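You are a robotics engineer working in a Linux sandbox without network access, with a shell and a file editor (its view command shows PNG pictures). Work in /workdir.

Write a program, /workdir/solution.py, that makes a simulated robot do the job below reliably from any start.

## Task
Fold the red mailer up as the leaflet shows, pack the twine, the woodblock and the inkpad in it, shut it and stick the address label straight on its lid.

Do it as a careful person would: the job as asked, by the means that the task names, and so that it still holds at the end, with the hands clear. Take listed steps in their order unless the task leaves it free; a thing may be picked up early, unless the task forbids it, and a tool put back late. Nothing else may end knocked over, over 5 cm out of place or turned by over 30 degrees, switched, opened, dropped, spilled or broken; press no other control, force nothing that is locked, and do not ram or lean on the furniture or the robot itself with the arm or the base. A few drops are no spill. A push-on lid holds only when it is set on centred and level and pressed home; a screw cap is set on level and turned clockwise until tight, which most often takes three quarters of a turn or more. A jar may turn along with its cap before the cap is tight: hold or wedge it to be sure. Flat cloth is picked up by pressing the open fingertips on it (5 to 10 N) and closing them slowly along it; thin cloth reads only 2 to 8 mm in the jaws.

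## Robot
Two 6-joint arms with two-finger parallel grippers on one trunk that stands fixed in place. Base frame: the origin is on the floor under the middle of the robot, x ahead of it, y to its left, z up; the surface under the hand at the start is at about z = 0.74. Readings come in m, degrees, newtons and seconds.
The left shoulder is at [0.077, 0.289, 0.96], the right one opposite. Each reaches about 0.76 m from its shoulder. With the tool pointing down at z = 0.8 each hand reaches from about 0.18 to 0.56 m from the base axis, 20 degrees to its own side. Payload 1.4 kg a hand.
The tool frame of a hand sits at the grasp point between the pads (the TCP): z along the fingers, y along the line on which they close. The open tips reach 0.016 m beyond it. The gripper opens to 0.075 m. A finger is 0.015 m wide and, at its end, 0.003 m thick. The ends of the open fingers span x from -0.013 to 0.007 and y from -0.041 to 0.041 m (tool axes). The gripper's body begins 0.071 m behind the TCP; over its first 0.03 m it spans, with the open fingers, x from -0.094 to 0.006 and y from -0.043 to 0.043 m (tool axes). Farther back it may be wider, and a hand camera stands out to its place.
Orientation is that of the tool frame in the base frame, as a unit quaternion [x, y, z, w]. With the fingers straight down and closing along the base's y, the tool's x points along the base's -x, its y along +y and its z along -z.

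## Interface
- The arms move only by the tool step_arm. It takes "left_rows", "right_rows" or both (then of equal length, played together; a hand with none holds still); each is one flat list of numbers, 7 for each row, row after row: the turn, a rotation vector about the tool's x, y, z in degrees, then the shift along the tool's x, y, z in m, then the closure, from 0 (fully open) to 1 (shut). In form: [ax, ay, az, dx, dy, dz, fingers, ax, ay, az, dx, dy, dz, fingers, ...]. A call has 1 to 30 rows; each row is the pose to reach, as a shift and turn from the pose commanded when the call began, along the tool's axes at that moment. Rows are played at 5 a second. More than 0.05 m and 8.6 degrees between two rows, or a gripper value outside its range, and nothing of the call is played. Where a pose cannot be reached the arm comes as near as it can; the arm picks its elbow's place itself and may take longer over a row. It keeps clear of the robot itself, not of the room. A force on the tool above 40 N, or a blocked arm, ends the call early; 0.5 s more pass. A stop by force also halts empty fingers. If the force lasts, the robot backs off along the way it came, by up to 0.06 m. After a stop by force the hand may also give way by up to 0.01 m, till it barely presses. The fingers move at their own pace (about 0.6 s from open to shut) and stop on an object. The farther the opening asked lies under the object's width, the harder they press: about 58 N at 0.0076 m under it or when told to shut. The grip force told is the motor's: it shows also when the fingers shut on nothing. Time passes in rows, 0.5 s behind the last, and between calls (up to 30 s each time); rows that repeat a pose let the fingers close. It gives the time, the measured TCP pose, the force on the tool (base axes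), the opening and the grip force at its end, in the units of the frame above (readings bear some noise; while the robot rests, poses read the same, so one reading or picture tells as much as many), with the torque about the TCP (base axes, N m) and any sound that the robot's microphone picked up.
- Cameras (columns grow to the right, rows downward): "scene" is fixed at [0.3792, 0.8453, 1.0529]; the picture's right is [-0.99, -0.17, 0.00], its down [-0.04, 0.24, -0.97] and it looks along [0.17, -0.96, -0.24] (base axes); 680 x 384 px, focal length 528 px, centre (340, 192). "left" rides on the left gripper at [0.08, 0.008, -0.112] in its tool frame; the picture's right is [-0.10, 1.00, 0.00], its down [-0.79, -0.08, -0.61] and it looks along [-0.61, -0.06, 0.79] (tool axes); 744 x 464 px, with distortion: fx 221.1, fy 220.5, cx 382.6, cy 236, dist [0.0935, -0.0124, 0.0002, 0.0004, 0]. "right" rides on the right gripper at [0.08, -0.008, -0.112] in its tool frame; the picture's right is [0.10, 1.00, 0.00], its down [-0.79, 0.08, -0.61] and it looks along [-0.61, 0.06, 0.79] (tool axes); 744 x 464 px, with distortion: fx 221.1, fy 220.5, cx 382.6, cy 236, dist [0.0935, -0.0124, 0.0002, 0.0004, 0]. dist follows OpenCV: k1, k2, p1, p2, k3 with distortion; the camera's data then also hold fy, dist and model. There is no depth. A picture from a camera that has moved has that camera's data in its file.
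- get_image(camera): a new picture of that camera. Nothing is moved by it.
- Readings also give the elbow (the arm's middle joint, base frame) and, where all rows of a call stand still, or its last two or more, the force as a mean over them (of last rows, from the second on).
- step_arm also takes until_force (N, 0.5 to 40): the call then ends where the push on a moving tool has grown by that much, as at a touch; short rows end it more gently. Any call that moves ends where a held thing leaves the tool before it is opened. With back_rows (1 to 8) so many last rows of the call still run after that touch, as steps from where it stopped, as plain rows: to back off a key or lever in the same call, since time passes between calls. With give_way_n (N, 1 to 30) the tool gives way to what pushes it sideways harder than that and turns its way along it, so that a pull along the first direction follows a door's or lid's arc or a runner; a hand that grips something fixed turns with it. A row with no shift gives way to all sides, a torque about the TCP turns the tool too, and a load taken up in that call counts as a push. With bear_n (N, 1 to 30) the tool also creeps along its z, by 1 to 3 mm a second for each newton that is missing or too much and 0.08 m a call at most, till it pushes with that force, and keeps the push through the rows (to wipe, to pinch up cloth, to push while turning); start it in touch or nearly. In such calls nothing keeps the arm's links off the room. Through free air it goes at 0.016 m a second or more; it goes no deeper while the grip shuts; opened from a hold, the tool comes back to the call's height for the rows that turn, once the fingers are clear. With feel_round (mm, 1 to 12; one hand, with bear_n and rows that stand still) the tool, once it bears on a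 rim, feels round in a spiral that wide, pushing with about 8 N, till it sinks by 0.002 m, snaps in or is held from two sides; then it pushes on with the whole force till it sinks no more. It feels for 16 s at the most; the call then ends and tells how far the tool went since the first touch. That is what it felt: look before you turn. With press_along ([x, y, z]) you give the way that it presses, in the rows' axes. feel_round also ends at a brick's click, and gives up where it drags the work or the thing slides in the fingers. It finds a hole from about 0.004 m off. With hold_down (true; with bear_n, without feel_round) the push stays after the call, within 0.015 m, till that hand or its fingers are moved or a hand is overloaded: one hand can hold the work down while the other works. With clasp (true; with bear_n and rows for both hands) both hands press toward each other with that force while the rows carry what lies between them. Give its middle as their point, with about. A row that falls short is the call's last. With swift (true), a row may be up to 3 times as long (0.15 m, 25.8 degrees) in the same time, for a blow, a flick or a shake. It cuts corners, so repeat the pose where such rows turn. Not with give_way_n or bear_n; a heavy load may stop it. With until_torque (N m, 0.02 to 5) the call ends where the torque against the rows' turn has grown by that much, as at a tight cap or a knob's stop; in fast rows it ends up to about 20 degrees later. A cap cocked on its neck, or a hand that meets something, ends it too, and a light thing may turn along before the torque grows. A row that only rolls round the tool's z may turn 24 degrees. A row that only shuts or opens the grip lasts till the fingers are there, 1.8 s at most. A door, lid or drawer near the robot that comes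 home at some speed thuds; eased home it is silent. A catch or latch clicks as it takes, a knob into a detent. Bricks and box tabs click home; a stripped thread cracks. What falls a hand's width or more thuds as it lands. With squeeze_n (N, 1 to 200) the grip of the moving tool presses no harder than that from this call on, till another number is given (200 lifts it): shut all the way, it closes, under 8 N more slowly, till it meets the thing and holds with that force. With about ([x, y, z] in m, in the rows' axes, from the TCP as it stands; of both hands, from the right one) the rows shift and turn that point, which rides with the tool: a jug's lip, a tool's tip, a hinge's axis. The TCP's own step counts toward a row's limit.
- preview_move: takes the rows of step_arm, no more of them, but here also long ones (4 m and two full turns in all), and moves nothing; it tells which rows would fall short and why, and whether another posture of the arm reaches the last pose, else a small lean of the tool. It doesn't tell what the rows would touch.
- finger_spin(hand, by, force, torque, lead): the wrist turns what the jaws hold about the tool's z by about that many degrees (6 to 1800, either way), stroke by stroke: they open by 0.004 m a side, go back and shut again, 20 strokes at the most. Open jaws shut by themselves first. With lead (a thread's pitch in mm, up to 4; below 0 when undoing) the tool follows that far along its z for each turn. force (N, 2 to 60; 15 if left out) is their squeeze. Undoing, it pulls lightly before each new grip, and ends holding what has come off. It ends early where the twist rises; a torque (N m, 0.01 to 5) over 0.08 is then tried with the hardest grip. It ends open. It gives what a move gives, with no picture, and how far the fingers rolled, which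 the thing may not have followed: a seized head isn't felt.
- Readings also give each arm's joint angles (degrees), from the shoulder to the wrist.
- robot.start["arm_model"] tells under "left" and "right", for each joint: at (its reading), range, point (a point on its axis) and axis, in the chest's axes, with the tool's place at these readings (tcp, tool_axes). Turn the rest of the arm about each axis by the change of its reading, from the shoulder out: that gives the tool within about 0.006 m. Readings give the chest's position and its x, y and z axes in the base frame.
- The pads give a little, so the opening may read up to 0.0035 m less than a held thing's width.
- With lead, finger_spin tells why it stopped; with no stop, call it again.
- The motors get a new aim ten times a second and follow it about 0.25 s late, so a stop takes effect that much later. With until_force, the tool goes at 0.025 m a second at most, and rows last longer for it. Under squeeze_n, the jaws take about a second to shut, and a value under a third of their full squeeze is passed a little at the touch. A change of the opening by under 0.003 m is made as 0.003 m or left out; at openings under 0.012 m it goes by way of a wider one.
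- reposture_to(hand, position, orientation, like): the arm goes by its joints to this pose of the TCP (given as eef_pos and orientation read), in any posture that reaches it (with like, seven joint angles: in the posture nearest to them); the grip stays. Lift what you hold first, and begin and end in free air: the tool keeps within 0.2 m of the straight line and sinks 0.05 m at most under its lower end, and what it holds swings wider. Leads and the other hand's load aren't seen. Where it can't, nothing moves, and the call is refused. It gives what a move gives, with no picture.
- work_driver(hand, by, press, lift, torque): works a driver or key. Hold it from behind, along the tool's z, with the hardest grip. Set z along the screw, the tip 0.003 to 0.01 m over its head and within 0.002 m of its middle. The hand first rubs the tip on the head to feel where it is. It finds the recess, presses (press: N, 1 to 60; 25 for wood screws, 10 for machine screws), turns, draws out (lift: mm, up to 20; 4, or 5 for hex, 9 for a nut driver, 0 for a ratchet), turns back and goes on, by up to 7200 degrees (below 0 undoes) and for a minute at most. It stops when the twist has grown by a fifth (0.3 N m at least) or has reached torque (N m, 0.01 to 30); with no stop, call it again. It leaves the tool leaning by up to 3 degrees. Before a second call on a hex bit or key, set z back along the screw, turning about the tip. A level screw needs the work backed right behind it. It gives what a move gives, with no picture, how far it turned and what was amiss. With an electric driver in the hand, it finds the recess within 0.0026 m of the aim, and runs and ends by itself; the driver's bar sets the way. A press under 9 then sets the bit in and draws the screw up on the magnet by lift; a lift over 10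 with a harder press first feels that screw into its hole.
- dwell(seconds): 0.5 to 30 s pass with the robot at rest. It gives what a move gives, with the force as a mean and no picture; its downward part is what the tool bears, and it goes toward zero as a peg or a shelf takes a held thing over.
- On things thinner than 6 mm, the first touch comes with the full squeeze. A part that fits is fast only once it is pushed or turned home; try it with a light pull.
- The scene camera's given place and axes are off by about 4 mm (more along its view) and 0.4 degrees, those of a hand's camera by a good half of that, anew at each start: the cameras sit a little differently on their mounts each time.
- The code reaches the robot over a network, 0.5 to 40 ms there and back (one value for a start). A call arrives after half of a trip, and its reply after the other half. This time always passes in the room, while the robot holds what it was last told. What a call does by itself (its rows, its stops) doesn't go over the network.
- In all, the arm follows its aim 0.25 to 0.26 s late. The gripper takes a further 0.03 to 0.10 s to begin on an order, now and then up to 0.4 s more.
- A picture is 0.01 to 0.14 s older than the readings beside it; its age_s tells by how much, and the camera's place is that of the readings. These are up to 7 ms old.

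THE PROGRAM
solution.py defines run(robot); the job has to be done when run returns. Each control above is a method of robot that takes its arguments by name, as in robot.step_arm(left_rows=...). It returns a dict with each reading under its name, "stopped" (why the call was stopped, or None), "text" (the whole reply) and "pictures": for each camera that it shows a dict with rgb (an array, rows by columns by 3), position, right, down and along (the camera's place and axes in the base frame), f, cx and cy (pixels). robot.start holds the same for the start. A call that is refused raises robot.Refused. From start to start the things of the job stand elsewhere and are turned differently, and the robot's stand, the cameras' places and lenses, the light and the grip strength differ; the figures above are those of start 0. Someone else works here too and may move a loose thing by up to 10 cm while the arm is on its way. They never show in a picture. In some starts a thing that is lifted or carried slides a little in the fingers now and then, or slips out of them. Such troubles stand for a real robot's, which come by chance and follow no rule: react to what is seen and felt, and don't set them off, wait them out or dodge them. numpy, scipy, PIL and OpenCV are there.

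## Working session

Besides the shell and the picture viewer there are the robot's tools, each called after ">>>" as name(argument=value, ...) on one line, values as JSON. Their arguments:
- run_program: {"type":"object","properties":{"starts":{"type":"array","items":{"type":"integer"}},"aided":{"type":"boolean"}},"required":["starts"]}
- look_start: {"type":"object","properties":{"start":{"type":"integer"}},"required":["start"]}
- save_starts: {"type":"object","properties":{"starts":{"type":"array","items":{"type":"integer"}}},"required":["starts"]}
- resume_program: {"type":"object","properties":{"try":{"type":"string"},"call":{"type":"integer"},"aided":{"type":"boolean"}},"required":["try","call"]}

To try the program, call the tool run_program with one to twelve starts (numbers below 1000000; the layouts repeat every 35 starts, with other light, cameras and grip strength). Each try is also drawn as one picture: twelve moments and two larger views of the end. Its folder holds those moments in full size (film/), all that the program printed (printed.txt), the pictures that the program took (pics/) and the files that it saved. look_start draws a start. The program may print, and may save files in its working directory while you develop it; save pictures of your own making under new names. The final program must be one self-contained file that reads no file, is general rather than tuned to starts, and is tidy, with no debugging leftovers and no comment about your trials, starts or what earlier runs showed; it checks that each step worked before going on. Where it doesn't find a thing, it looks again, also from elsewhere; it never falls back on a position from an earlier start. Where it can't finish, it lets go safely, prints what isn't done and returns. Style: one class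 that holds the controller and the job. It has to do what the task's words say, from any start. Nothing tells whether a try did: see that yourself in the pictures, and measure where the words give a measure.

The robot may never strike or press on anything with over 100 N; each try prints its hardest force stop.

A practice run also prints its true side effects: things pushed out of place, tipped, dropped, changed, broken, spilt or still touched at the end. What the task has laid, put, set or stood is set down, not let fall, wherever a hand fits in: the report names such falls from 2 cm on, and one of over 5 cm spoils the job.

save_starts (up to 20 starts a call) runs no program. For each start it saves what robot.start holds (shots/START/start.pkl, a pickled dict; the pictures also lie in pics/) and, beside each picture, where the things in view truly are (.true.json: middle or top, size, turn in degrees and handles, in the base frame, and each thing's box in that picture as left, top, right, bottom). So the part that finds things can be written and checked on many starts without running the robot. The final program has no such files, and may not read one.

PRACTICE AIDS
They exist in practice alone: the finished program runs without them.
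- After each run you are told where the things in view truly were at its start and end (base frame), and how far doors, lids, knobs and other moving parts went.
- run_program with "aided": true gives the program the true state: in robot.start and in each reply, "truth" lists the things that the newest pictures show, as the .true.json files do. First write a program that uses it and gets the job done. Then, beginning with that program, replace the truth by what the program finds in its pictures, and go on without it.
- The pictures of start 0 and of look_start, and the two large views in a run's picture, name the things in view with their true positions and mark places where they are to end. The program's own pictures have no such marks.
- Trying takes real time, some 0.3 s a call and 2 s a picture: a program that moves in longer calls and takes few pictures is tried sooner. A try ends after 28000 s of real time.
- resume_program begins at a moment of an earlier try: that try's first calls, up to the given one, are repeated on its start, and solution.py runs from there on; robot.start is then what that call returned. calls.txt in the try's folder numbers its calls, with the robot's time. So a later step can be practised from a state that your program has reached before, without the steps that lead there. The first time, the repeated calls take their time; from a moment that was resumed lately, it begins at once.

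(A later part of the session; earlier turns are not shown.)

View /tmp/o.jpg

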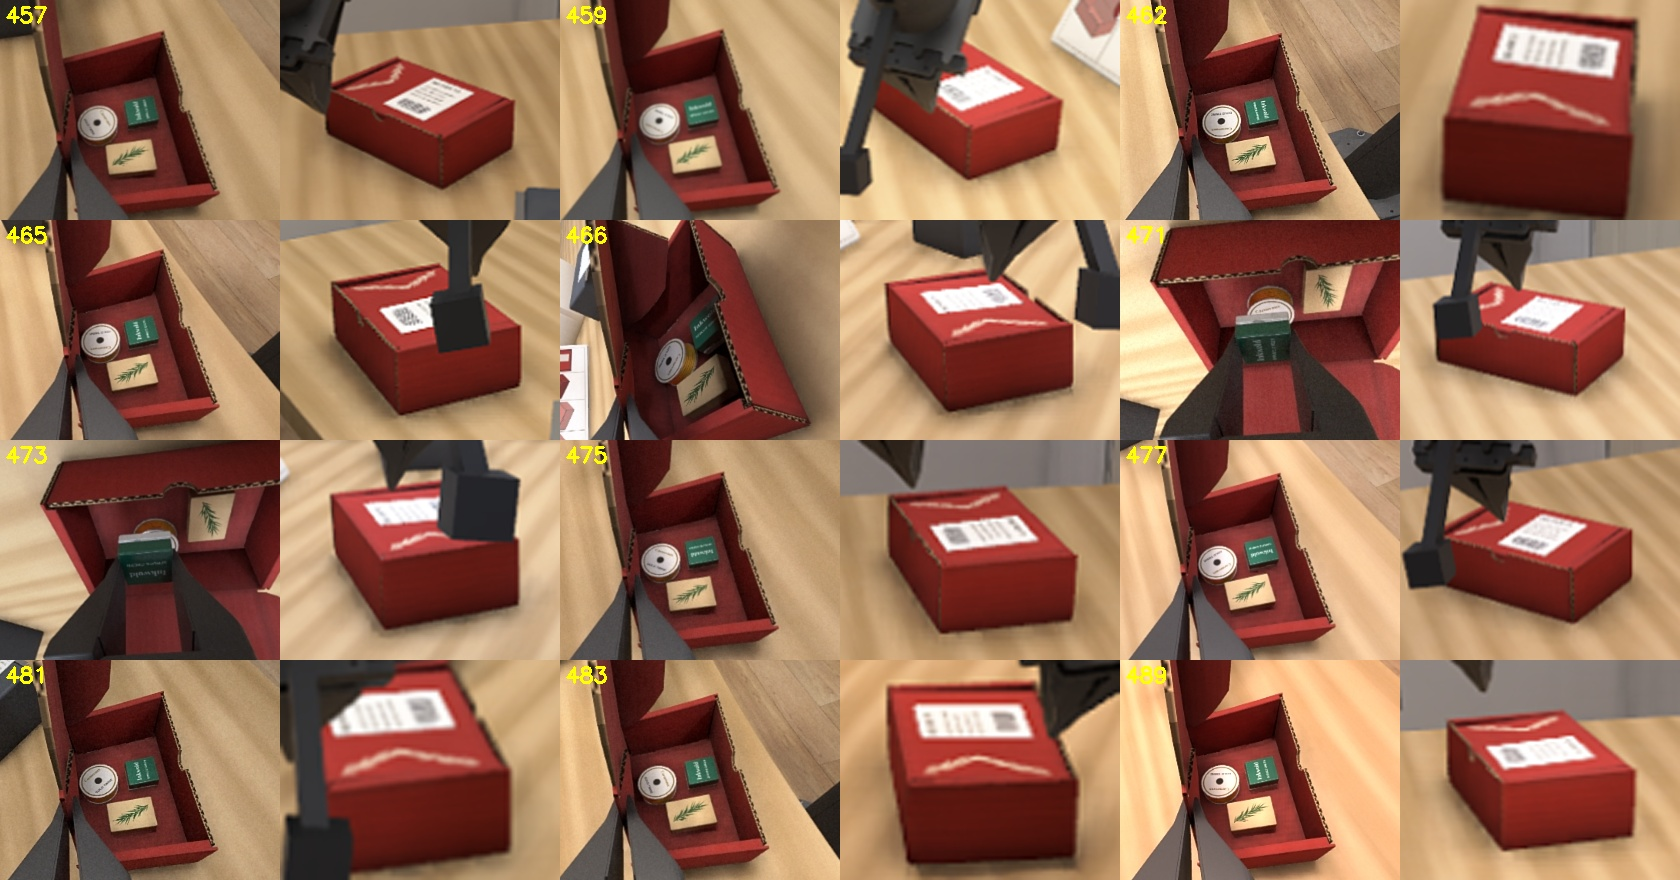

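```bash
cd /workdir && sed -n 368,400p runs/106_start466/calls.txt | tr '\n' ';' && echo && python3 - <<'E'
import cv2,glob,numpy as np
def pics(R):
    fs=sorted(glob.glob(R+'/pics/*.png'),key=lambda f:int(f.split('/')[-1].split('_')[0]))[3:]
    ts=[float(l.split()[1]) for l in open(R+'/calls.txt') if 'get_image' in l]
    assert len(fs)==len(ts),(len(fs),len(ts)); return list(zip(ts,fs))
def tile(t,f):
    a=cv2.resize(cv2.imread(f),(420,262)); cv2.putText(a,'%s %.0f %s'%(f[14:17],t,f.split('_')[-1][0]),(5,22),0,.7,(0,255,255),2); return a
P=[p for p in pics('runs/106_start466') if 585<p[0]<640]; print([(t,f[-9:]) for t,f in P])
T=[tile(*p) for p in P][:12]
for n in (471,473):
    Q=[p for p in pics(f'runs/106_start{n}') if 'left' in p[1] and 480<p[0]<660]
    def green(f):
        b,g,r=cv2.imread(f).astype(int)[60:330,250:560].transpose(2,0,1); return ((g>r+12)&(g>b-8)).sum()
    Q=[p for p in Q if green(p[1])>250]; T+=[tile(*p) for p in Q[-2:]]
T+=[0*T[0]]*(-len(T)%4)
cv2.imwrite('/tmp/o.jpg',np.vstack([np.hstack(T[i:i+4]) for i in range(0,len(T),4)]))
E
sed -n 1,125p src/50_shut.py
```

```text
368 575.7 s get_image;369 581.9 s step_arm;370 584.7 s step_arm;371 584.8 s get_image;372 584.9 s get_image;373 587.3 s step_arm;374 588.8 s step_arm;375 590.0 s step_arm;376 597.2 s step_arm;377 597.3 s get_image;378 597.3 s get_image;379 601.0 s step_arm;380 602.9 s step_arm;381 603.6 s reposture_to;382 604.4 s reposture_to;383 605.2 s step_arm;384 611.2 s step_arm;385 613.0 s step_arm;386 613.7 s step_arm;387 614.9 s step_arm;388 614.9 s get_image;389 615.0 s get_image;390 618.7 s step_arm;391 619.6 s step_arm;392 621.4 s step_arm;393 627.9 s dwell;394 629.5 s step_arm;395 629.5 s get_image;396 629.6 s get_image;397 632.9 s step_arm;398 636.6 s step_arm;399 636.6 s get_image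;400 636.7 s get_image;
[(597.3, '_left.png'), (597.3, 'right.png'), (614.9, '_left.png'), (615.0, 'right.png'), (629.5, '_left.png'), (629.6, 'right.png'), (636.6, '_left.png'), (636.7, 'right.png')]

    # ------------------------------------------------------------------ shutting

    def on_lid(self, lid, x=56, y=0):
        """Fingertips that come from the side to a point on the lid."""
        return self.at([x, y, 71], *((180, 60) if self.mirror > 0 else (0, -60)), 0, lid)

    def at_wing(self, angle, radius, gap, lid, off=4):
        """Fingertips with a gap (mm), of which the front one is behind a wing that is folded by an angle."""
        c, s = cos_sin(angle)
        return self.on_lid(lid, 77 + radius * c + off * s, -radius * s + off * c + gap / 2)

    def at_tuck(self, angle, radius, lid, off=3):
        """Fingertips behind the tuck flap that is folded by an angle. They roll along with it."""
        c, s = cos_sin(angle)
        point = self.at([0, -radius * s + off * c, 110 + radius * c + off * s], frame=lid)[:3, 3]
        return pose(point, self.at([0, 0, 0], 180, 25, np.interp(angle, (0, 114), (15, -40)))[:3, :3])

    def push_flap(self, hand, pushes):
        """Push on a flap (fingertip pose, gap, force) while the other hand holds the lid against it."""
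        holder = OTHER[hand]
        calm = self.aim(holder)
        self.play({hand: [(self.pushing(hand, tip, force), gap) for tip, gap, force in pushes],
                   holder: [self.pushing(holder, calm, -0.8 * force, tip[:3, 3]) for tip, _, force in pushes]},
                  speed=0.07, in_step=True)
        return calm

    def fold_wing(self, hand):
        """Fold a wing flat onto the lid and pinch it there, so that it later springs back to just past square."""
        self.mirror, name = -SIDE[hand], f"{hand} wing"
        for force in (3.5, 5, 6):
            self.go(hand, self.at_wing(0, 41, 0, self.lid(), 22))
            self.recheck((name, -10, 120))
            lid = self.lid()
            calm = self.push_flap(hand, [(self.at_wing(angle, radius, gap, lid), gap / 1000,
                                          -force * lid[:3, :2] @ (cos_sin(90 - angle) * [self.mirror, 1]))
                                         for angle, radius, gap in WING_STROKE])
            self.say('folded', hands=HANDS)  # dev
            self.play({hand: [(self.on_lid(lid), 0.012), None], OTHER[hand]: [calm]}, speed=0.05)
            self.fingers(hand, 0)
            self.say('pinch', hands=[hand])  # dev
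            if 0.003 < self.now[f"{hand}_finger_gap"] < 0.007:
                self.expect(name, 172, 2)
                return
            self.let_go(hand, 0.03, 0.09)
        raise Trouble(f"the {name} would not fold")

    def fold_wings(self):
        """Fold both wings and, holding the lid by the left one, lower it until the box takes the right one in."""
        self.mirror = 1
        self.park(LEFT)
        turn = self.on_lid(self.lid(-9))[:3, :3]
        self.grip_card(RIGHT, lambda: pose(self.on_lid(self.lid())[:3, 3], turn), 0.055, 0.085)
        self.things = {"label": self.things["label"]}
        self.shift(RIGHT, "lid", self.on_lid(self.lid(6)))
        self.move(RIGHT, self.pushing(RIGHT, self.on_lid(self.lid(8)), -4 * UP), None)
        self.expect("lid", 6, 3)
        self.fold_wing(LEFT)
        grip = self.on_lid(pose())
        self.let_go(RIGHT, 0.04, 0.09)
        self.move(LEFT, self.pushing(LEFT, self.lid() @ grip, -4 * UP))
        for seconds in (6, 15):
            self.fold_wing(RIGHT)
            self.wait(seconds)
            self.let_go(RIGHT, 0.014, 0.07)
            self.expect("right wing", 100, 5)
            self.recheck(("right wing", 40, 125))
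            if self.angles()["right wing"] > 88:
                break
        self.move(LEFT, *[self.pushing(LEFT, self.lid(angle) @ grip, -4 * UP) for angle in (20, 32, 44, 55)],
                  speed=0.06)
        self.say('lowered', hands=[LEFT])  # dev

    def lead_tuck(self, further):
        """Fold the tuck flap and lower the lid while a finger holds the flap in. Returns whether it went in."""
        self.expect("lid", 53, 4)
        self.go(RIGHT, self.at_tuck(0, 44, self.lid(), 22))
        self.recheck(mm=4)
        lid = self.lid()
        grip = inv(lid) @ self.tip(LEFT)
        self.note('grip', 1000 * grip[:3, 3], turn_of(inv(pose(R=hand_axes(180, -60))) @ grip))  # dev

        def held():
            return self.tip(LEFT) @ inv(grip)

        def lower(angle, tuck):
            goal = held() @ pose(R=rot("x", angle))
            self.play({LEFT: [goal @ inv(held()) @ self.aim(LEFT)],
                       RIGHT: [self.ahead(RIGHT, self.at_tuck(tuck, 31, goal))]},
                      speed=0.04)
            self.say('lower', hands=HANDS)  # dev

        calm = self.push_flap(RIGHT, [(self.at_tuck(angle, radius, lid), 0, -force * lid[:3, 1:3] @ cos_sin(angle))
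                                      for angle, radius, force in TUCK_STROKE])
        self.wait(2)
        self.say('over', hands=HANDS)  # dev
        self.play({LEFT: [calm], RIGHT: [self.at_tuck(124 + further, 32, lid)]}, speed=0.06)
        self.move(RIGHT, self.ahead(RIGHT, self.at_tuck(124 + further, 32, held())))
        self.say('tuck', hands=HANDS)  # dev
        height = self.tip(LEFT)[2, 3]
        lower(9, 122 + further)
        lower(6, 116 + further / 2)
        sunk = self.tip(LEFT)[2, 3] < height - 0.012
        if sunk:
            lower(5, 114)
        self.move(RIGHT, *[pose(self.way([0, -0.025, z])) @ self.tip(RIGHT) for z in (0.015, 0.05)])
        self.say('off')  # dev
        self.expect("lid", 72 if sunk else 62, 3)
        self.expect("tuck", 100, 4)
        return sunk and not self.looks_rather(self.look_at_lid(), {"tuck": 65})

    def look_at_lid(self):
        self.go(RIGHT, self.at([105, -25, 110], 90, 20, 20))
        return self.recheck(mm=6)

    def tuck_in(self):
        """Lead the tuck flap in, draw the left fingers out from under the lid and press the lid down."""
        ajar = self.aim(LEFT)
        for further in (2, 8, 14, 14):
            if self.lead_tuck(further):
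                break
            self.move(LEFT, raised(ajar, 0.003), speed=0.04)
            self.expect("tuck", 68, 5)
        else:
            raise Trouble("the tuck flap would not go in")
```

View /tmp/o.jpg

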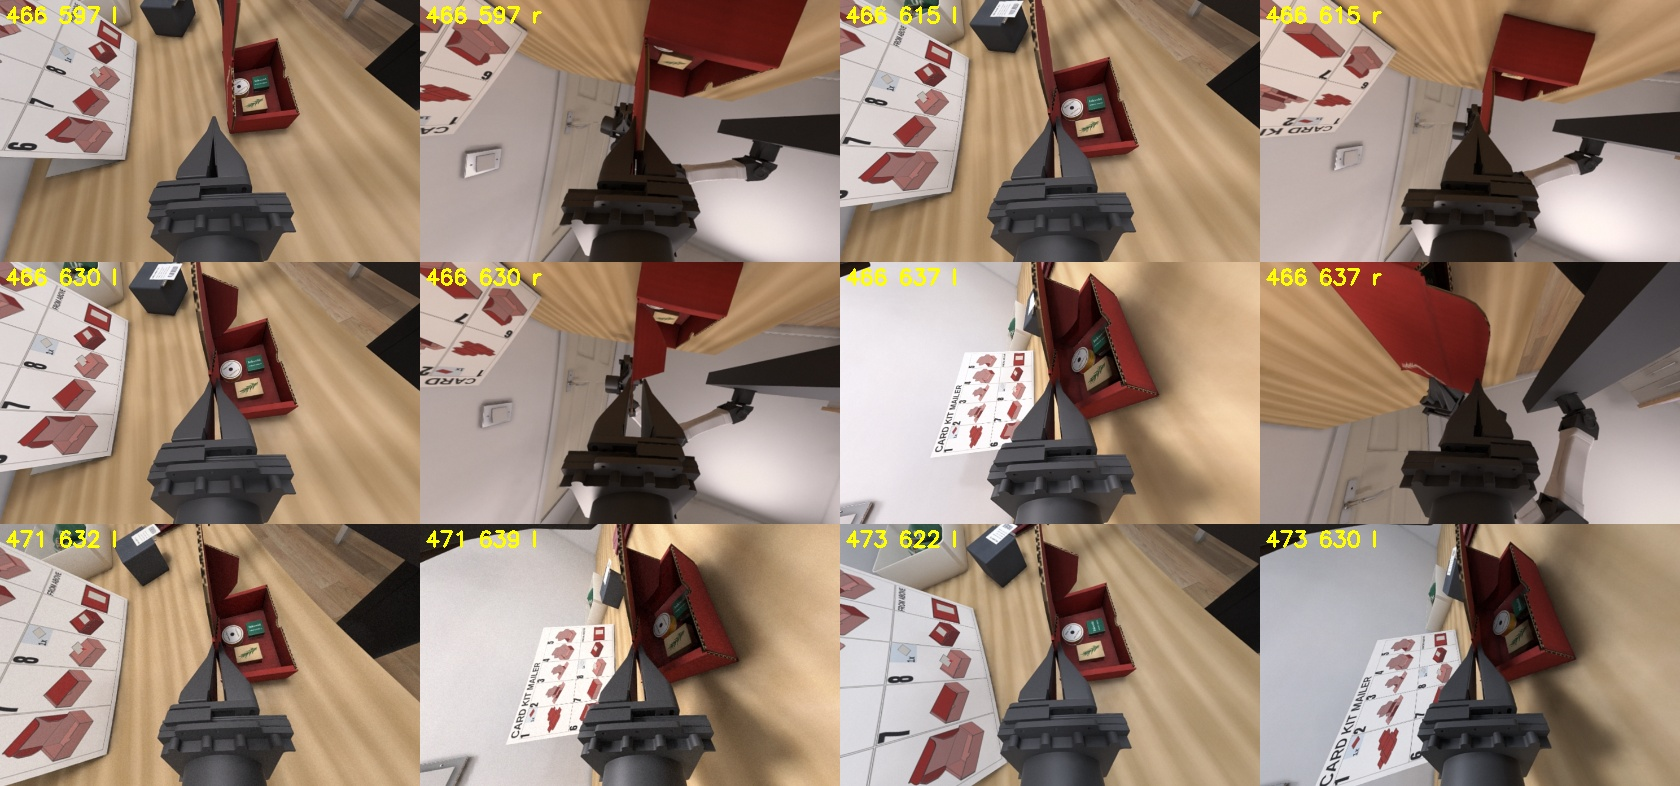

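>>> run_program(starts=[490,491,496,498,499,503,504,509,514,517,519,523])

```text
start 490: the program ran to its end; ended at 769 s after 482 calls; force stops 0; side effects: none; picture: runs/107_start490/film.png
truly, at the start (base frame, m): red mailer middle [0.474, -0.103, 0.741], turned -37.0 degrees; twine middle [0.672, 0.295, 0.749], turned 90.0 degrees; red mailer inside top [0.477, -0.1, 0.743], turned -37.0 degrees; woodblock middle [0.413, 0.23, 0.749], turned 170.0 degrees; inkpad middle [0.558, 0.28, 0.749], turned 117.0 degrees; address label middle [0.399, -0.369, 0.815], turned -76.0 degrees; red mailer left front ear middle [0.336, -0.106, 0.741], turned to -0.0 degrees (shut 90.0, open 0.0); red mailer left wall top middle [0.354, -0.014, 0.741], turned to 0.0 degrees (shut 90.0, open 0.0); red mailer left outer wall middle [0.38, -0.033, 0.741], turned to -0.0 degrees (shut 90.0, open 0.0); red mailer left inner wall middle [0.328, 0.005, 0.741], turned to 0.0 degrees (shut 90.0, open 0.0); red mailer front wall middle [0.423, -0.172, 0.741], turned to 0.0 degrees (shut 90.0, open 0.0); red mailer left back ear middle [0.436, 0.03, 0.741], turned to 0.0 degrees (shut 90.0, open 0.0); red mailer back wall middle [0.525, -0.035, 0.741], turned to -0.0 degrees (shut 90.0, open 0.0); red mailer right front ear middle [0.512, -0.236, 0.741], turned to -0.0 degrees (shut 90.0, open 0.0); red mailer left lid wing middle [0.497, 0.092, 0.741], turned to 0.0 degrees (shut 90.0, open 0.0); red mailer right outer wall middle [0.568, -0.173, 0.741], turned to -0.0 degrees (shut 90.0, open 0.0)
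truly, at the end (base frame, m): red mailer middle [0.437, -0.005, 0.741], turned -55.0 degrees; address label middle [0.444, -0.024, 0.799], turned -55.0 degrees; label feeder middle [0.441, -0.358, 0.777], turned -76.0 degrees; red mailer left wall top middle [0.388, 0.065, 0.8], turned to 85.5 degrees (shut 90.0, open 0.0); red mailer left outer wall middle [0.386, 0.068, 0.771], turned to 89.5 degrees (shut 90.0, open 0.0); red mailer left inner wall middle [0.39, 0.062, 0.772], turned to 93.7 degrees (shut 90.0, open 0.0); red mailer left lid wing middle [0.396, 0.054, 0.776], turned to 103.2 degrees (shut 90.0, open 0.0); red mailer right wall top middle [0.486, -0.075, 0.8], turned to 85.3 degrees (shut 90.0, open 0.0); red mailer front wall middle [0.39, -0.038, 0.77], turned to 89.3 degrees (shut 90.0, open 0.0); red mailer tuck flap middle [0.393, -0.036, 0.769], turned to 88.1 degrees (shut 90.0, open 0.0); red mailer right outer wall middle [0.487, -0.078, 0.771], turned to 89.5 degrees (shut 90.0, open 0.0); red mailer right inner wall middle [0.483, -0.072, 0.772], turned to 94.0 degrees (shut 90.0, open 0.0); red mailer right lid wing middle [0.479, -0.064, 0.776], turned to 101.9 degrees (shut 90.0, open 0.0); red mailer lid middle [0.437, -0.005, 0.797], turned to 91.5 degrees (shut 90.0, open 0.0); red mailer back wall middle [0.483, 0.027, 0.771], turned to 90.9 degrees (shut 90.0, open 0.0); folded red t-shirt middle [0.495, -0.594, 0.771], turned -89.0 degrees
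truly, parts that move: red mailer left front ear turns from 90 (shut) to 0 (open) degrees: -0 at the start, -47.2 to 162 on the way, 89.5 at the end; red mailer left wall top turns from 90 (shut) to 0 (open) degrees: 0 at the start, 0 to 99 on the way, 85.5 at the end; red mailer left outer wall turns from 90 (shut) to 0 (open) degrees: -0 at the start, -0 to 90.4 on the way, 89.5 at the end; red mailer left inner wall turns from 90 (shut) to 0 (open) degrees: 0 at the start, 0 to 109.2 on the way, 93.7 at the end; red mailer front wall turns from 90 (shut) to 0 (open) degrees: 0 at the start, 0 to 153.8 on the way, 89.3 at the end; red mailer left back ear turns from 90 (shut) to 0 (open) degrees: 0 at the start, -40.4 to 172 on the way, 89.5 at the end; red mailer back wall turns from 90 (shut) to 0 (open) degrees: -0 at the start, -0.1 to 151.5 on the way, 90.9 at the end; red mailer right front ear turns from 90 (shut) to 0 (open) degrees: -0 at the start, -47.2 to 162.4 on the way, 89.5 at the end

start 491: the program ran to its end; ended at 786 s after 497 calls; force stops 0; side effects: none; picture: runs/107_start491/film.png
truly, at the start (base frame, m): red mailer middle [0.52, -0.024, 0.741], turned 70.0 degrees; twine middle [0.355, 0.202, 0.749], turned -174.0 degrees; red mailer inside top [0.516, -0.023, 0.743], turned 70.0 degrees; woodblock middle [0.506, 0.26, 0.749], turned 132.0 degrees; inkpad middle [0.313, 0.294, 0.749], turned 155.0 degrees; address label middle [0.379, -0.312, 0.815], turned -119.0 degrees; folded red t-shirt middle [0.445, -0.595, 0.771], turned -89.0 degrees; label feeder middle [0.417, -0.332, 0.777], turned -119.0 degrees; folded red t-shirt middle [0.455, -0.59, 0.75], turned -91.0 degrees; red mailer right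 lid wing middle [0.394, 0.127, 0.741], turned to 0.0 degrees (shut 90.0, open 0.0); red mailer tuck flap middle [0.286, 0.061, 0.741], turned to -0.0 degrees (shut 90.0, open 0.0); red mailer right back ear middle [0.479, 0.108, 0.741], turned to 0.0 degrees (shut 90.0, open 0.0); red mailer lid middle [0.361, 0.034, 0.741], turned to -0.0 degrees (shut 90.0, open 0.0); red mailer back wall middle [0.44, 0.005, 0.741], turned to -0.0 degrees (shut 90.0, open 0.0); red mailer right inner wall middle [0.582, 0.147, 0.741], turned to 0.0 degrees (shut 90.0, open 0.0); red mailer right wall top middle [0.571, 0.117, 0.741], turned to 0.0 degrees (shut 90.0, open 0.0)
truly, at the end (base frame, m): address label middle [0.429, -0.036, 0.799], turned -95.0 degrees; label feeder middle [0.417, -0.332, 0.777], turned -119.0 degrees; red mailer right wall top middle [0.43, -0.101, 0.8], turned to 83.2 degrees (shut 90.0, open 0.0); red mailer right outer wall middle [0.43, -0.105, 0.771], turned to 89.6 degrees (shut 90.0, open 0.0); red mailer right inner wall middle [0.43, -0.098, 0.772], turned to 96.1 degrees (shut 90.0, open 0.0); red mailer right lid wing middle [0.432, -0.089, 0.776], turned to 101.8 degrees (shut 90.0, open 0.0); red mailer left wall top middle [0.443, 0.069, 0.8], turned to 85.9 degrees (shut 90.0, open 0.0); red mailer left outer wall middle [0.443, 0.072, 0.771], turned to 89.5 degrees (shut 90.0, open 0.0); red mailer left inner wall middle [0.442, 0.065, 0.771], turned to 93.3 degrees (shut 90.0, open 0.0); red mailer left lid wing middle [0.442, 0.056, 0.776], turned to 103.3 degrees (shut 90.0, open 0.0); red mailer lid middle [0.437, -0.016, 0.797], turned to 91.5 degrees (shut 90.0, open 0.0); folded red t-shirt middle [0.445, -0.595, 0.771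], turned -89.0 degrees; red mailer front wall middle [0.38, -0.012, 0.77], turned to 89.3 degrees (shut 90.0, open 0.0); red mailer tuck flap middle [0.383, -0.012, 0.769], turned to 88.0 degrees (shut 90.0, open 0.0); folded red t-shirt middle [0.455, -0.59, 0.75], turned -91.0 degrees; red mailer back wall middle [0.492, -0.02, 0.771], turned to 90.9 degrees (shut 90.0, open 0.0)
truly, parts that move: red mailer right lid wing turns from 90 (shut) to 0 (open) degrees: 0 at the start, -2.4 to 172 on the way, 101.8 at the end; red mailer tuck flap turns from 90 (shut) to 0 (open) degrees: -0 at the start, -20.9 to 116 on the way, 88 at the end; red mailer right back ear turns from 90 (shut) to 0 (open) degrees: 0 at the start, -47.8 to 160.7 on the way, 89.5 at the end; red mailer lid turns from 90 (shut) to 0 (open) degrees: -0 at the start, -38 to 91.5 on the way, 91.5 at the end; red mailer back wall turns from 90 (shut) to 0 (open) degrees: -0 at the start, -0.1 to 153.7 on the way, 90.9 at the end; red mailer right inner wall turns from 90 (shut) to 0 (open) degrees: 0 at the start, 0 to 100.3 on the way, 96.1 at the end; red mailer right wall top turns from 90 (shut) to 0 (open) degrees: 0 at the start, -0.1 to 99.1 on the way, 83.2 at the end; red mailer left inner wall turns from 90 (shut) to 0 (open) degrees: 0 at the start, 0 to 109.1 on the way, 93.3 at the end

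start 496: the program ran to its end; ended at 495 s after 333 calls; force stops 2, the hardest at 45 N; side effects: kit box lid is still touched; kit box left dust is still touched; picture: runs/107_start496/film.png
truly, at the start (base frame, m): red mailer middle [0.377, -0.02, 0.741], turned 124.0 degrees; twine middle [0.586, 0.315, 0.749], turned -79.0 degrees; red mailer inside top [0.374, -0.022, 0.743], turned 124.0 degrees; woodblock middle [0.352, 0.272, 0.749], turned 63.0 degrees; inkpad middle [0.459, 0.26, 0.749], turned -124.0 degrees; address label middle [0.297, -0.332, 0.815], turned -124.0 degrees; label feeder middle [0.332, -0.356, 0.777], turned -124.0 degrees; red mailer right inner wall middle [0.275, 0.13, 0.741], turned to 0.0 degrees (shut 90.0, open 0.0); red mailer right front ear middle [0.385, 0.118, 0.741], turned to -0.0 degrees (shut 90.0, open 0.0); red mailer right wall top middle [0.293, 0.104, 0.741], turned to 0.0 degrees (shut 90.0, open 0.0); red mailer right outer wall middle [0.311, 0.077, 0.741], turned to -0.0 degrees (shut 90.0, open 0.0); folded red t-shirt middle [0.395, -0.595, 0.771], turned -89.0 degrees; red mailer right back ear middle [0.246, 0.023, 0.741], turned to 0.0 degrees (shut 90.0, open 0.0); red mailer front wall middle [0.448, 0.028, 0.741], turned to 0.0 degrees (shut 90.0, open 0.0); folded red t-shirt middle [0.405, -0.591, 0.75], turned -91.0 degrees; red mailer left lid wing middle [0.292, -0.197, 0.741], turned to 0.0 degrees (shut 90.0, open 0.0)
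truly, at the end (base frame, m): red mailer middle [0.332, 0.193, 0.835], turned -149.0 degrees; twine middle [0.586, 0.315, 0.749], turned -79.0 degrees; red mailer inside top [0.33, 0.195, 0.838], turned -149.0 degrees; woodblock middle [0.322, 0.187, 0.791], turned -149.0 degrees; address label middle [0.297, -0.332, 0.815], turned -124.0 degrees; red mailer left lid wing middle [0.317, 0.325, 0.952], turned to -73.6 degrees (shut 90.0, open 0.0); red mailer lid middle [0.25, 0.291, 0.911], turned to -6.2 degrees (shut 90.0, open 0.0); red mailer tuck flap middle [0.206, 0.354, 0.933], turned to -2.1 degrees (shut 90.0, open 0.0); red mailer left back ear middle [0.387, 0.275, 0.924], turned to -10.5 degrees (shut 90.0, open 0.0); red mailer back wall middle [0.296, 0.224, 0.892], turned to 63.9 degrees (shut 90.0, open 0.0); label feeder middle [0.332, -0.356, 0.777], turned -124.0 degrees; red mailer right lid wing middle [0.168, 0.243, 0.887], turned to -0.5 degrees (shut 90.0, open 0.0); red mailer left outer wall middle [0.43, 0.251, 0.865], turned to 0.5 degrees (shut 90.0, open 0.0); red mailer left wall top middle [0.456, 0.268, 0.873], turned to 1.1 degrees (shut 90.0, open 0.0); red mailer left inner wall middle [0.482, 0.285, 0.88], turned to 1.2 degrees (shut 90.0, open 0.0); red mailer right back ear middle [0.229, 0.187, 0.846], turned to 88.0 degrees (shut 90.0, open 0.0)
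truly, parts that move: red mailer right inner wall turns from 90 (shut) to 0 (open) degrees: 0 at the start, 0 to 141.7 on the way, 70.1 at the end; red mailer right front ear turns from 90 (shut) to 0 (open) degrees: -0 at the start, -41.6 to 165.7 on the way, 89.6 at the end; red mailer right wall top turns from 90 (shut) to 0 (open) degrees: 0 at the start, 0 to 98.8 on the way, 40.1 at the end; red mailer right outer wall turns from 90 (shut) to 0 (open) degrees: -0 at the start, -0 to 90.5 on the way, 20.4 at the end; red mailer right back ear turns from 90 (shut) to 0 (open) degrees: 0 at the start, -32.6 to 158.3 on the way, 88 at the end; red mailer front wall turns from 90 (shut) to 0 (open) degrees: 0 at the start, 0 to 151.9 on the way, 90.1 at the end; red mailer left lid wing turns from 90 (shut) to 0 (open) degrees: 0 at the start, -73.6 to 0.2 on the way, -73.6 at the end; red mailer left back ear turns from 90 (shut) to 0 (open) degrees: 0 at the start, -32.6 to 0.1 on the way, -10.5 at the end
Stopped, as the tabs of the right wall would not click home. Not done: fold the right side, fold the left side, pack the twine, pack the woodblock, pack the inkpad, fold the wings, shut the lid, stick the label on.

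start 498: the program ran to its end; ended at 607 s after 392 calls; force stops 0; side effects: none; picture: runs/107_start498/film.png
truly, at the start (base frame, m): red mailer middle [0.47, -0.074, 0.741], turned -114.0 degrees; twine middle [0.405, 0.149, 0.749], turned -34.0 degrees; red mailer inside top [0.474, -0.075, 0.743], turned -114.0 degrees; woodblock middle [0.574, 0.284, 0.749], turned -128.0 degrees; inkpad middle [0.771, 0.209, 0.749], turned 106.0 degrees; address label middle [0.645, -0.359, 0.815], turned -66.0 degrees; red mailer right front ear middle [0.349, -0.14, 0.741], turned to -0.0 degrees (shut 90.0, open 0.0); red mailer front wall middle [0.392, -0.039, 0.741], turned to 0.0 degrees (shut 90.0, open 0.0); red mailer right outer wall middle [0.422, -0.181, 0.741], turned to -0.0 degrees (shut 90.0, open 0.0); red mailer right wall top middle [0.409, -0.211, 0.741], turned to 0.0 degrees (shut 90.0, open 0.0); red mailer right inner wall middle [0.396, -0.24, 0.741], turned to 0.0 degrees (shut 90.0, open 0.0); red mailer right back ear middle [0.503, -0.208, 0.741], turned to 0.0 degrees (shut 90.0, open 0.0); red mailer left front ear middle [0.438, 0.061, 0.741], turned to -0.0 degrees (shut 90.0, open 0.0); red mailer back wall middle [0.548, -0.108, 0.741], turned to -0.0 degrees (shut 90.0, open 0.0); red mailer left outer wall middle [0.518, 0.034, 0.741], turned to -0.0 degrees (shut 90.0, open 0.0); red mailer left wall top middle [0.531, 0.063, 0.741], turned to 0.0 degrees (shut 90.0, open 0.0)
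truly, at the end (base frame, m): red mailer middle [0.453, 0.029, 0.741], turned -100.0 degrees; twine middle [0.474, 0.005, 0.752], turned 16.0 degrees; woodblock middle [0.458, 0.059, 0.752], turned 170.0 degrees; inkpad middle [0.699, 0.211, 0.749], turned 87.0 degrees; address label middle [0.645, -0.359, 0.815], turned -66.0 degrees; red mailer left wall top middle [0.468, 0.113, 0.8], turned to 84.4 degrees (shut 90.0, open 0.0); red mailer left outer wall middle [0.468, 0.117, 0.771], turned to 89.5 degrees (shut 90.0, open 0.0); red mailer left inner wall middle [0.467, 0.11, 0.772], turned to 94.8 degrees (shut 90.0, open 0.0); red mailer left lid wing middle [0.542, 0.114, 0.853], turned to 0.2 degrees (shut 90.0, open 0.0); red mailer right lid wing middle [0.508, -0.08, 0.853], turned to 0.2 degrees (shut 90.0, open 0.0); red mailer right wall top middle [0.439, -0.055, 0.8], turned to 84.8 degrees (shut 90.0, open 0.0); red mailer right outer wall middle [0.438, -0.058, 0.771], turned to 89.5 degrees (shut 90.0, open 0.0); red mailer front wall middle [0.398, 0.039, 0.77], turned to 90.2 degrees (shut 90.0, open 0.0); red mailer lid middle [0.525, 0.017, 0.852], turned to -15.6 degrees (shut 90.0, open 0.0); red mailer tuck flap middle [0.547, 0.013, 0.929], turned to 1.1 degrees (shut 90.0, open 0.0); red mailer back wall middle [0.509, 0.02, 0.771], turned to 89.3 degrees (shut 90.0, open 0.0)
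truly, parts that move: red mailer right front ear turns from 90 (shut) to 0 (open) degrees: -0 at the start, -39.4 to 160.6 on the way, 89.5 at the end; red mailer front wall turns from 90 (shut) to 0 (open) degrees: 0 at the start, 0 to 151.7 on the way, 90.2 at the end; red mailer right outer wall turns from 90 (shut) to 0 (open) degrees: -0 at the start, -0 to 90.4 on the way, 89.5 at the end; red mailer right wall top turns from 90 (shut) to 0 (open) degrees: 0 at the start, -0.1 to 99.4 on the way, 84.8 at the end; red mailer right inner wall turns from 90 (shut) to 0 (open) degrees: 0 at the start, 0 to 108 on the way, 94.4 at the end; red mailer right back ear turns from 90 (shut) to 0 (open) degrees: 0 at the start, -51.8 to 171 on the way, 89.5 at the end; red mailer left front ear turns from 90 (shut) to 0 (open) degrees: -0 at the start, -15.7 to 160.3 on the way, 89.5 at the end; red mailer back wall turns from 90 (shut) to 0 (open) degrees: -0 at the start, -0.1 to 154.7 on the way, 89.3 at the end
Stopped, as the inkpad could not be moved. Not done: pack the inkpad, fold the wings, shut the lid, stick the label on.

start 499: the program ran to its end; ended at 827 s after 513 calls; force stops 1, the hardest at 46 N; side effects: none; picture: runs/107_start499/film.png
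truly, at the start (base frame, m): red mailer middle [0.548, -0.07, 0.741], turned 115.0 degrees; twine middle [0.733, 0.188, 0.749], turned -88.0 degrees; red mailer inside top [0.544, -0.071, 0.743], turned 115.0 degrees; woodblock middle [0.604, 0.172, 0.749], turned 47.0 degrees; inkpad middle [0.401, 0.165, 0.749], turned -62.0 degrees; address label middle [0.442, -0.441, 0.815], turned -129.0 degrees; red mailer tuck flap middle [0.321, -0.174, 0.741], turned to -0.0 degrees (shut 90.0, open 0.0); red mailer lid middle [0.394, -0.14, 0.741], turned to -0.0 degrees (shut 90.0, open 0.0); red mailer right lid wing middle [0.352, -0.051, 0.741], turned to 0.0 degrees (shut 90.0, open 0.0); red mailer left lid wing middle [0.434, -0.23, 0.741], turned to 0.0 degrees (shut 90.0, open 0.0); red mailer back wall middle [0.47, -0.105, 0.741], turned to -0.0 degrees (shut 90.0, open 0.0); red mailer right back ear middle [0.425, -0.005, 0.741], turned to 0.0 degrees (shut 90.0, open 0.0); red mailer left back ear middle [0.517, -0.205, 0.741], turned to 0.0 degrees (shut 90.0, open 0.0); red mailer right outer wall middle [0.499, 0.037, 0.741], turned to -0.0 degrees (shut 90.0, open 0.0); red mailer right wall top middle [0.485, 0.066, 0.741], turned to 0.0 degrees (shut 90.0, open 0.0); red mailer left outer wall middle [0.597, -0.177, 0.741], turned to -0.0 degrees (shut 90.0, open 0.0)
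truly, at the end (base frame, m): red mailer middle [0.442, 0.0, 0.741], turned -54.0 degrees; address label middle [0.448, -0.016, 0.799], turned -54.0 degrees; label feeder middle [0.476, -0.468, 0.777], turned -129.0 degrees; red mailer left wall top middle [0.392, 0.069, 0.8], turned to 85.8 degrees (shut 90.0, open 0.0); red mailer left outer wall middle [0.39, 0.071, 0.771], turned to 89.6 degrees (shut 90.0, open 0.0); red mailer left inner wall middle [0.394, 0.066, 0.771], turned to 93.4 degrees (shut 90.0, open 0.0); red mailer left lid wing middle [0.4, 0.058, 0.776], turned to 103.2 degrees (shut 90.0, open 0.0); red mailer right front ear middle [0.467, -0.088, 0.769], turned to 89.5 degrees (shut 90.0, open 0.0); red mailer right wall top middle [0.493, -0.069, 0.8], turned to 88.2 degrees (shut 90.0, open 0.0); red mailer front wall middle [0.396, -0.034, 0.77], turned to 89.4 degrees (shut 90.0, open 0.0); red mailer tuck flap middle [0.399, -0.032, 0.769], turned to 88.0 degrees (shut 90.0, open 0.0); red mailer right outer wall middle [0.494, -0.072, 0.771], turned to 89.5 degrees (shut 90.0, open 0.0); red mailer right inner wall middle [0.49, -0.066, 0.771], turned to 91.1 degrees (shut 90.0, open 0.0); red mailer right lid wing middle [0.486, -0.059, 0.776], turned to 102.0 degrees (shut 90.0, open 0.0); red mailer lid middle [0.443, 0.0, 0.797], turned to 91.5 degrees (shut 90.0, open 0.0); red mailer back wall middle [0.488, 0.033, 0.771], turned to 90.9 degrees (shut 90.0, open 0.0)
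truly, parts that move: red mailer tuck flap turns from 90 (shut) to 0 (open) degrees: -0 at the start, -18.6 to 116 on the way, 88 at the end; red mailer lid turns from 90 (shut) to 0 (open) degrees: -0 at the start, -33.5 to 91.5 on the way, 91.5 at the end; red mailer right lid wing turns from 90 (shut) to 0 (open) degrees: 0 at the start, -1.3 to 172 on the way, 102 at the end; red mailer left lid wing turns from 90 (shut) to 0 (open) degrees: 0 at the start, 0 to 172 on the way, 103.2 at the end; red mailer back wall turns from 90 (shut) to 0 (open) degrees: -0 at the start, -0.1 to 150.8 on the way, 90.9 at the end; red mailer right back ear turns from 90 (shut) to 0 (open) degrees: 0 at the start, -37 to 162 on the way, 89.5 at the end; red mailer left back ear turns from 90 (shut) to 0 (open) degrees: 0 at the start, -37 to 172 on the way, 89.5 at the end; red mailer right outer wall turns from 90 (shut) to 0 (open) degrees: -0 at the start, -0 to 90.5 on the way, 89.5 at the end

start 503: the program ran to its end; ended at 796 s after 502 calls; force stops 0; side effects: none; picture: runs/107_start503/film.png
truly, at the start (base frame, m): red mailer middle [0.286, -0.145, 0.741], turned -119.0 degrees; twine middle [0.538, -0.024, 0.749], turned -108.0 degrees; red mailer inside top [0.289, -0.147, 0.743], turned -119.0 degrees; woodblock middle [0.368, 0.106, 0.749], turned 52.0 degrees; inkpad middle [0.442, 0.084, 0.749], turned -92.0 degrees; address label middle [0.349, -0.437, 0.815], turned -123.0 degrees; red mailer back wall middle [0.361, -0.186, 0.741], turned to -0.0 degrees (shut 90.0, open 0.0); red mailer right back ear middle [0.307, -0.282, 0.741], turned to 0.0 degrees (shut 90.0, open 0.0); red mailer right outer wall middle [0.23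, -0.248, 0.741], turned to -0.0 degrees (shut 90.0, open 0.0); red mailer lid middle [0.435, -0.226, 0.741], turned to -0.0 degrees (shut 90.0, open 0.0); red mailer right lid wing middle [0.388, -0.313, 0.741], turned to 0.0 degrees (shut 90.0, open 0.0); red mailer right wall top middle [0.214, -0.277, 0.741], turned to 0.0 degrees (shut 90.0, open 0.0); red mailer left back ear middle [0.412, -0.089, 0.741], turned to 0.0 degrees (shut 90.0, open 0.0); red mailer right inner wall middle [0.199, -0.305, 0.741], turned to 0.0 degrees (shut 90.0, open 0.0); red mailer front wall middle [0.211, -0.104, 0.741], turned to 0.0 degrees (shut 90.0, open 0.0); red mailer left lid wing middle [0.482, -0.141, 0.741], turned to 0.0 degrees (shut 90.0, open 0.0)
truly, at the end (base frame, m): address label middle [0.442, -0.016, 0.799], turned -95.0 degrees; label feeder middle [0.385, -0.461, 0.777], turned -123.0 degrees; red mailer left wall top middle [0.45, 0.092, 0.8], turned to 84.1 degrees (shut 90.0, open 0.0); red mailer left outer wall middle [0.45, 0.096, 0.771], turned to 89.5 degrees (shut 90.0, open 0.0); red mailer right wall top middle [0.437, -0.078, 0.8], turned to 82.8 degrees (shut 90.0, open 0.0); red mailer left inner wall middle [0.449, 0.088, 0.772], turned to 95.1 degrees (shut 90.0, open 0.0); red mailer left lid wing middle [0.449, 0.079, 0.776], turned to 103.3 degrees (shut 90.0, open 0.0); red mailer right outer wall middle [0.436, -0.081, 0.771], turned to 89.6 degrees (shut 90.0, open 0.0); red mailer right inner wall middle [0.437, -0.074, 0.772], turned to 96.4 degrees (shut 90.0, open 0.0); red mailer right lid wing middle [0.438, -0.065, 0.776], turned to 102.0 degrees (shut 90.0, open 0.0); red mailer front wall middle [0.386, 0.012, 0.77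], turned to 89.4 degrees (shut 90.0, open 0.0); red mailer tuck flap middle [0.389, 0.011, 0.769], turned to 88.0 degrees (shut 90.0, open 0.0); red mailer lid middle [0.444, 0.007, 0.797], turned to 91.5 degrees (shut 90.0, open 0.0); red mailer back wall middle [0.499, 0.003, 0.771], turned to 90.9 degrees (shut 90.0, open 0.0); leaflet middle [0.709, -0.303, 0.873], turned -105.0 degrees
truly, parts that move: red mailer back wall turns from 90 (shut) to 0 (open) degrees: -0 at the start, -0.1 to 151.1 on the way, 90.9 at the end; red mailer right back ear turns from 90 (shut) to 0 (open) degrees: 0 at the start, -38.2 to 161 on the way, 89.5 at the end; red mailer right outer wall turns from 90 (shut) to 0 (open) degrees: -0 at the start, -0.3 to 90.5 on the way, 89.6 at the end; red mailer lid turns from 90 (shut) to 0 (open) degrees: -0 at the start, -36 to 91.5 on the way, 91.5 at the end; red mailer right lid wing turns from 90 (shut) to 0 (open) degrees: 0 at the start, -1 to 172 on the way, 102 at the end; red mailer right wall top turns from 90 (shut) to 0 (open) degrees: 0 at the start, 0 to 98.6 on the way, 82.8 at the end; red mailer left back ear turns from 90 (shut) to 0 (open) degrees: 0 at the start, -16.1 to 172 on the way, 89.5 at the end; red mailer right inner wall turns from 90 (shut) to 0 (open) degrees: 0 at the start, 0 to 110.8 on the way, 96.4 at the end

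start 504: the program ran to its end; ended at 805 s after 509 calls; force stops 0; side effects: none; picture: runs/107_start504/film.png
truly, at the start (base frame, m): red mailer middle [0.479, -0.161, 0.741], turned -60.0 degrees; twine middle [0.353, 0.135, 0.749], turned -9.0 degrees; red mailer inside top [0.482, -0.159, 0.743], turned -60.0 degrees; woodblock middle [0.581, 0.107, 0.749], turned 179.0 degrees; inkpad middle [0.514, 0.105, 0.749], turned 143.0 degrees; address label middle [0.411, -0.543, 0.815], turned -88.0 degrees; red mailer front wall middle [0.405, -0.203, 0.741], turned to 0.0 degrees (shut 90.0, open 0.0); red mailer right front ear middle [0.46, -0.298, 0.741], turned to -0.0 degrees (shut 90.0, open 0.0); red mailer left front ear middle [0.351, -0.107, 0.741], turned to -0.0 degrees (shut 90.0, open 0.0); red mailer right outer wall middle [0.537, -0.263, 0.741], turned to -0.0 degrees (shut 90.0, open 0.0); red mailer right wall top middle [0.553, -0.291, 0.741], turned to 0.0 degrees (shut 90.0, open 0.0); red mailer right inner wall middle [0.569, -0.319, 0.741], turned to 0.0 degrees (shut 90.0, open 0.0); red mailer left outer wall middle [0.421, -0.059, 0.741], turned to -0.0 degrees (shut 90.0, open 0.0); red mailer back wall middle [0.553, -0.119, 0.741], turned to -0.0 degrees (shut 90.0, open 0.0); red mailer left wall top middle [0.405, -0.031, 0.741], turned to 0.0 degrees (shut 90.0, open 0.0); red mailer right back ear middle [0.607, -0.215, 0.741], turned to 0.0 degrees (shut 90.0, open 0.0)
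truly, at the end (base frame, m): red mailer middle [0.437, 0.001, 0.741], turned -55.0 degrees; address label middle [0.442, -0.015, 0.799], turned -56.0 degrees; red mailer left wall top middle [0.388, 0.071, 0.8], turned to 87.0 degrees (shut 90.0, open 0.0); red mailer left outer wall middle [0.386, 0.074, 0.771], turned to 89.5 degrees (shut 90.0, open 0.0); red mailer left inner wall middle [0.39, 0.068, 0.771], turned to 92.3 degrees (shut 90.0, open 0.0); red mailer left lid wing middle [0.396, 0.061, 0.776], turned to 103.2 degrees (shut 90.0, open 0.0); label feeder middle [0.454, -0.541, 0.777], turned -88.0 degrees; red mailer right wall top middle [0.486, -0.068, 0.799], turned to 92.7 degrees (shut 90.0, open 0.0); red mailer front wall middle [0.39, -0.031, 0.77], turned to 89.4 degrees (shut 90.0, open 0.0); red mailer right outer wall middle [0.488, -0.071, 0.771], turned to 89.5 degrees (shut 90.0, open 0.0); red mailer tuck flap middle [0.393, -0.03, 0.769], turned to 88.0 degrees (shut 90.0, open 0.0); red mailer right inner wall middle [0.484, -0.065, 0.771], turned to 86.6 degrees (shut 90.0, open 0.0); red mailer right lid wing middle [0.479, -0.058, 0.776], turned to 102.0 degrees (shut 90.0, open 0.0); red mailer lid middle [0.437, 0.002, 0.797], turned to 91.5 degrees (shut 90.0, open 0.0); red mailer back wall middle [0.483, 0.033, 0.771], turned to 90.9 degrees (shut 90.0, open 0.0)
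truly, parts that move: red mailer front wall turns from 90 (shut) to 0 (open) degrees: 0 at the start, 0 to 153.6 on the way, 89.4 at the end; red mailer right front ear turns from 90 (shut) to 0 (open) degrees: -0 at the start, -47.3 to 164.6 on the way, 89.5 at the end; red mailer left front ear turns from 90 (shut) to 0 (open) degrees: -0 at the start, -47.3 to 165.3 on the way, 89.5 at the end; red mailer right outer wall turns from 90 (shut) to 0 (open) degrees: -0 at the start, -0 to 90.5 on the way, 89.5 at the end; red mailer right wall top turns from 90 (shut) to 0 (open) degrees: 0 at the start, 0 to 99.1 on the way, 92.7 at the end; red mailer right inner wall turns from 90 (shut) to 0 (open) degrees: 0 at the start, 0 to 111.6 on the way, 86.6 at the end; red mailer left outer wall turns from 90 (shut) to 0 (open) degrees: -0 at the start, -0 to 90.5 on the way, 89.5 at the end; red mailer back wall turns from 90 (shut) to 0 (open) degrees: -0 at the start, -0.1 to 152.3 on the way, 90.9 at the end

start 509: the program ran to its end; ended at 832 s after 529 calls; force stops 0; side effects: none; picture: runs/107_start509/film.png
truly, at the start (base frame, m): red mailer middle [0.275, -0.028, 0.741], turned -83.0 degrees; twine middle [0.472, 0.225, 0.749], turned 43.0 degrees; red mailer inside top [0.279, -0.027, 0.743], turned -83.0 degrees; woodblock middle [0.217, 0.259, 0.749], turned 157.0 degrees; inkpad middle [0.586, 0.168, 0.749], turned 124.0 degrees; address label middle [0.444, -0.318, 0.815], turned -82.0 degrees; red mailer right outer wall middle [0.289, -0.145, 0.741], turned to -0.0 degrees (shut 90.0, open 0.0); red mailer right back ear middle [0.372, -0.127, 0.741], turned to 0.0 degrees (shut 90.0, open 0.0); red mailer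 right wall top middle [0.294, -0.177, 0.741], turned to 0.0 degrees (shut 90.0, open 0.0); red mailer back wall middle [0.36, -0.017, 0.741], turned to -0.0 degrees (shut 90.0, open 0.0); red mailer right inner wall middle [0.297, -0.208, 0.741], turned to 0.0 degrees (shut 90.0, open 0.0); red mailer right front ear middle [0.205, -0.147, 0.741], turned to -0.0 degrees (shut 90.0, open 0.0); red mailer right lid wing middle [0.456, -0.104, 0.741], turned to 0.0 degrees (shut 90.0, open 0.0); red mailer left inner wall middle [0.252, 0.152, 0.741], turned to 0.0 degrees (shut 90.0, open 0.0); red mailer front wall middle [0.19, -0.039, 0.741], turned to 0.0 degrees (shut 90.0, open 0.0); red mailer left wall top middle [0.256, 0.121, 0.741], turned to 0.0 degrees (shut 90.0, open 0.0)
truly, at the end (base frame, m): red mailer middle [0.433, 0.002, 0.741], turned -55.0 degrees; address label middle [0.446, -0.014, 0.799], turned -55.0 degrees; label feeder middle [0.486, -0.312, 0.777], turned -82.0 degrees; red mailer left wall top middle [0.384, 0.071, 0.799], turned to 92.6 degrees (shut 90.0, open 0.0); red mailer left outer wall middle [0.382, 0.074, 0.771], turned to 89.5 degrees (shut 90.0, open 0.0); red mailer left inner wall middle [0.386, 0.068, 0.771], turned to 86.7 degrees (shut 90.0, open 0.0); red mailer left lid wing middle [0.392, 0.061, 0.776], turned to 103.2 degrees (shut 90.0, open 0.0); red mailer right wall top middle [0.483, -0.068, 0.799], turned to 92.8 degrees (shut 90.0, open 0.0); red mailer front wall middle [0.387, -0.031, 0.77], turned to 89.4 degrees (shut 90.0, open 0.0); red mailer right outer wall middle [0.484, -0.07, 0.771], turned to 89.5 degrees (shut 90.0, open 0.0); red mailer tuck flap middle [0.389, -0.029, 0.769], turned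 to 88.1 degrees (shut 90.0, open 0.0); red mailer right inner wall middle [0.48, -0.065, 0.771], turned to 86.5 degrees (shut 90.0, open 0.0); red mailer right lid wing middle [0.476, -0.057, 0.776], turned to 102.0 degrees (shut 90.0, open 0.0); red mailer lid middle [0.434, 0.002, 0.797], turned to 91.5 degrees (shut 90.0, open 0.0); red mailer back wall middle [0.479, 0.034, 0.771], turned to 90.9 degrees (shut 90.0, open 0.0); folded red t-shirt middle [0.345, -0.645, 0.771], turned -89.0 degrees
truly, parts that move: red mailer right outer wall turns from 90 (shut) to 0 (open) degrees: -0 at the start, -0.1 to 90.4 on the way, 89.5 at the end; red mailer right back ear turns from 90 (shut) to 0 (open) degrees: 0 at the start, -42.6 to 162.3 on the way, 89.5 at the end; red mailer right wall top turns from 90 (shut) to 0 (open) degrees: 0 at the start, 0 to 99.2 on the way, 92.8 at the end; red mailer back wall turns from 90 (shut) to 0 (open) degrees: -0 at the start, -0.1 to 152.2 on the way, 90.9 at the end; red mailer right inner wall turns from 90 (shut) to 0 (open) degrees: 0 at the start, 0 to 111.3 on the way, 86.5 at the end; red mailer right front ear turns from 90 (shut) to 0 (open) degrees: -0 at the start, -48.9 to 160.8 on the way, 89.5 at the end; red mailer right lid wing turns from 90 (shut) to 0 (open) degrees: 0 at the start, 0 to 172 on the way, 102 at the end; red mailer left inner wall turns from 90 (shut) to 0 (open) degrees: 0 at the start, 0 to 110.5 on the way, 86.7 at the end

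start 514: the program ran to its end; ended at 799 s after 486 calls; force stops 0; side effects: none; picture: runs/107_start514/film.png
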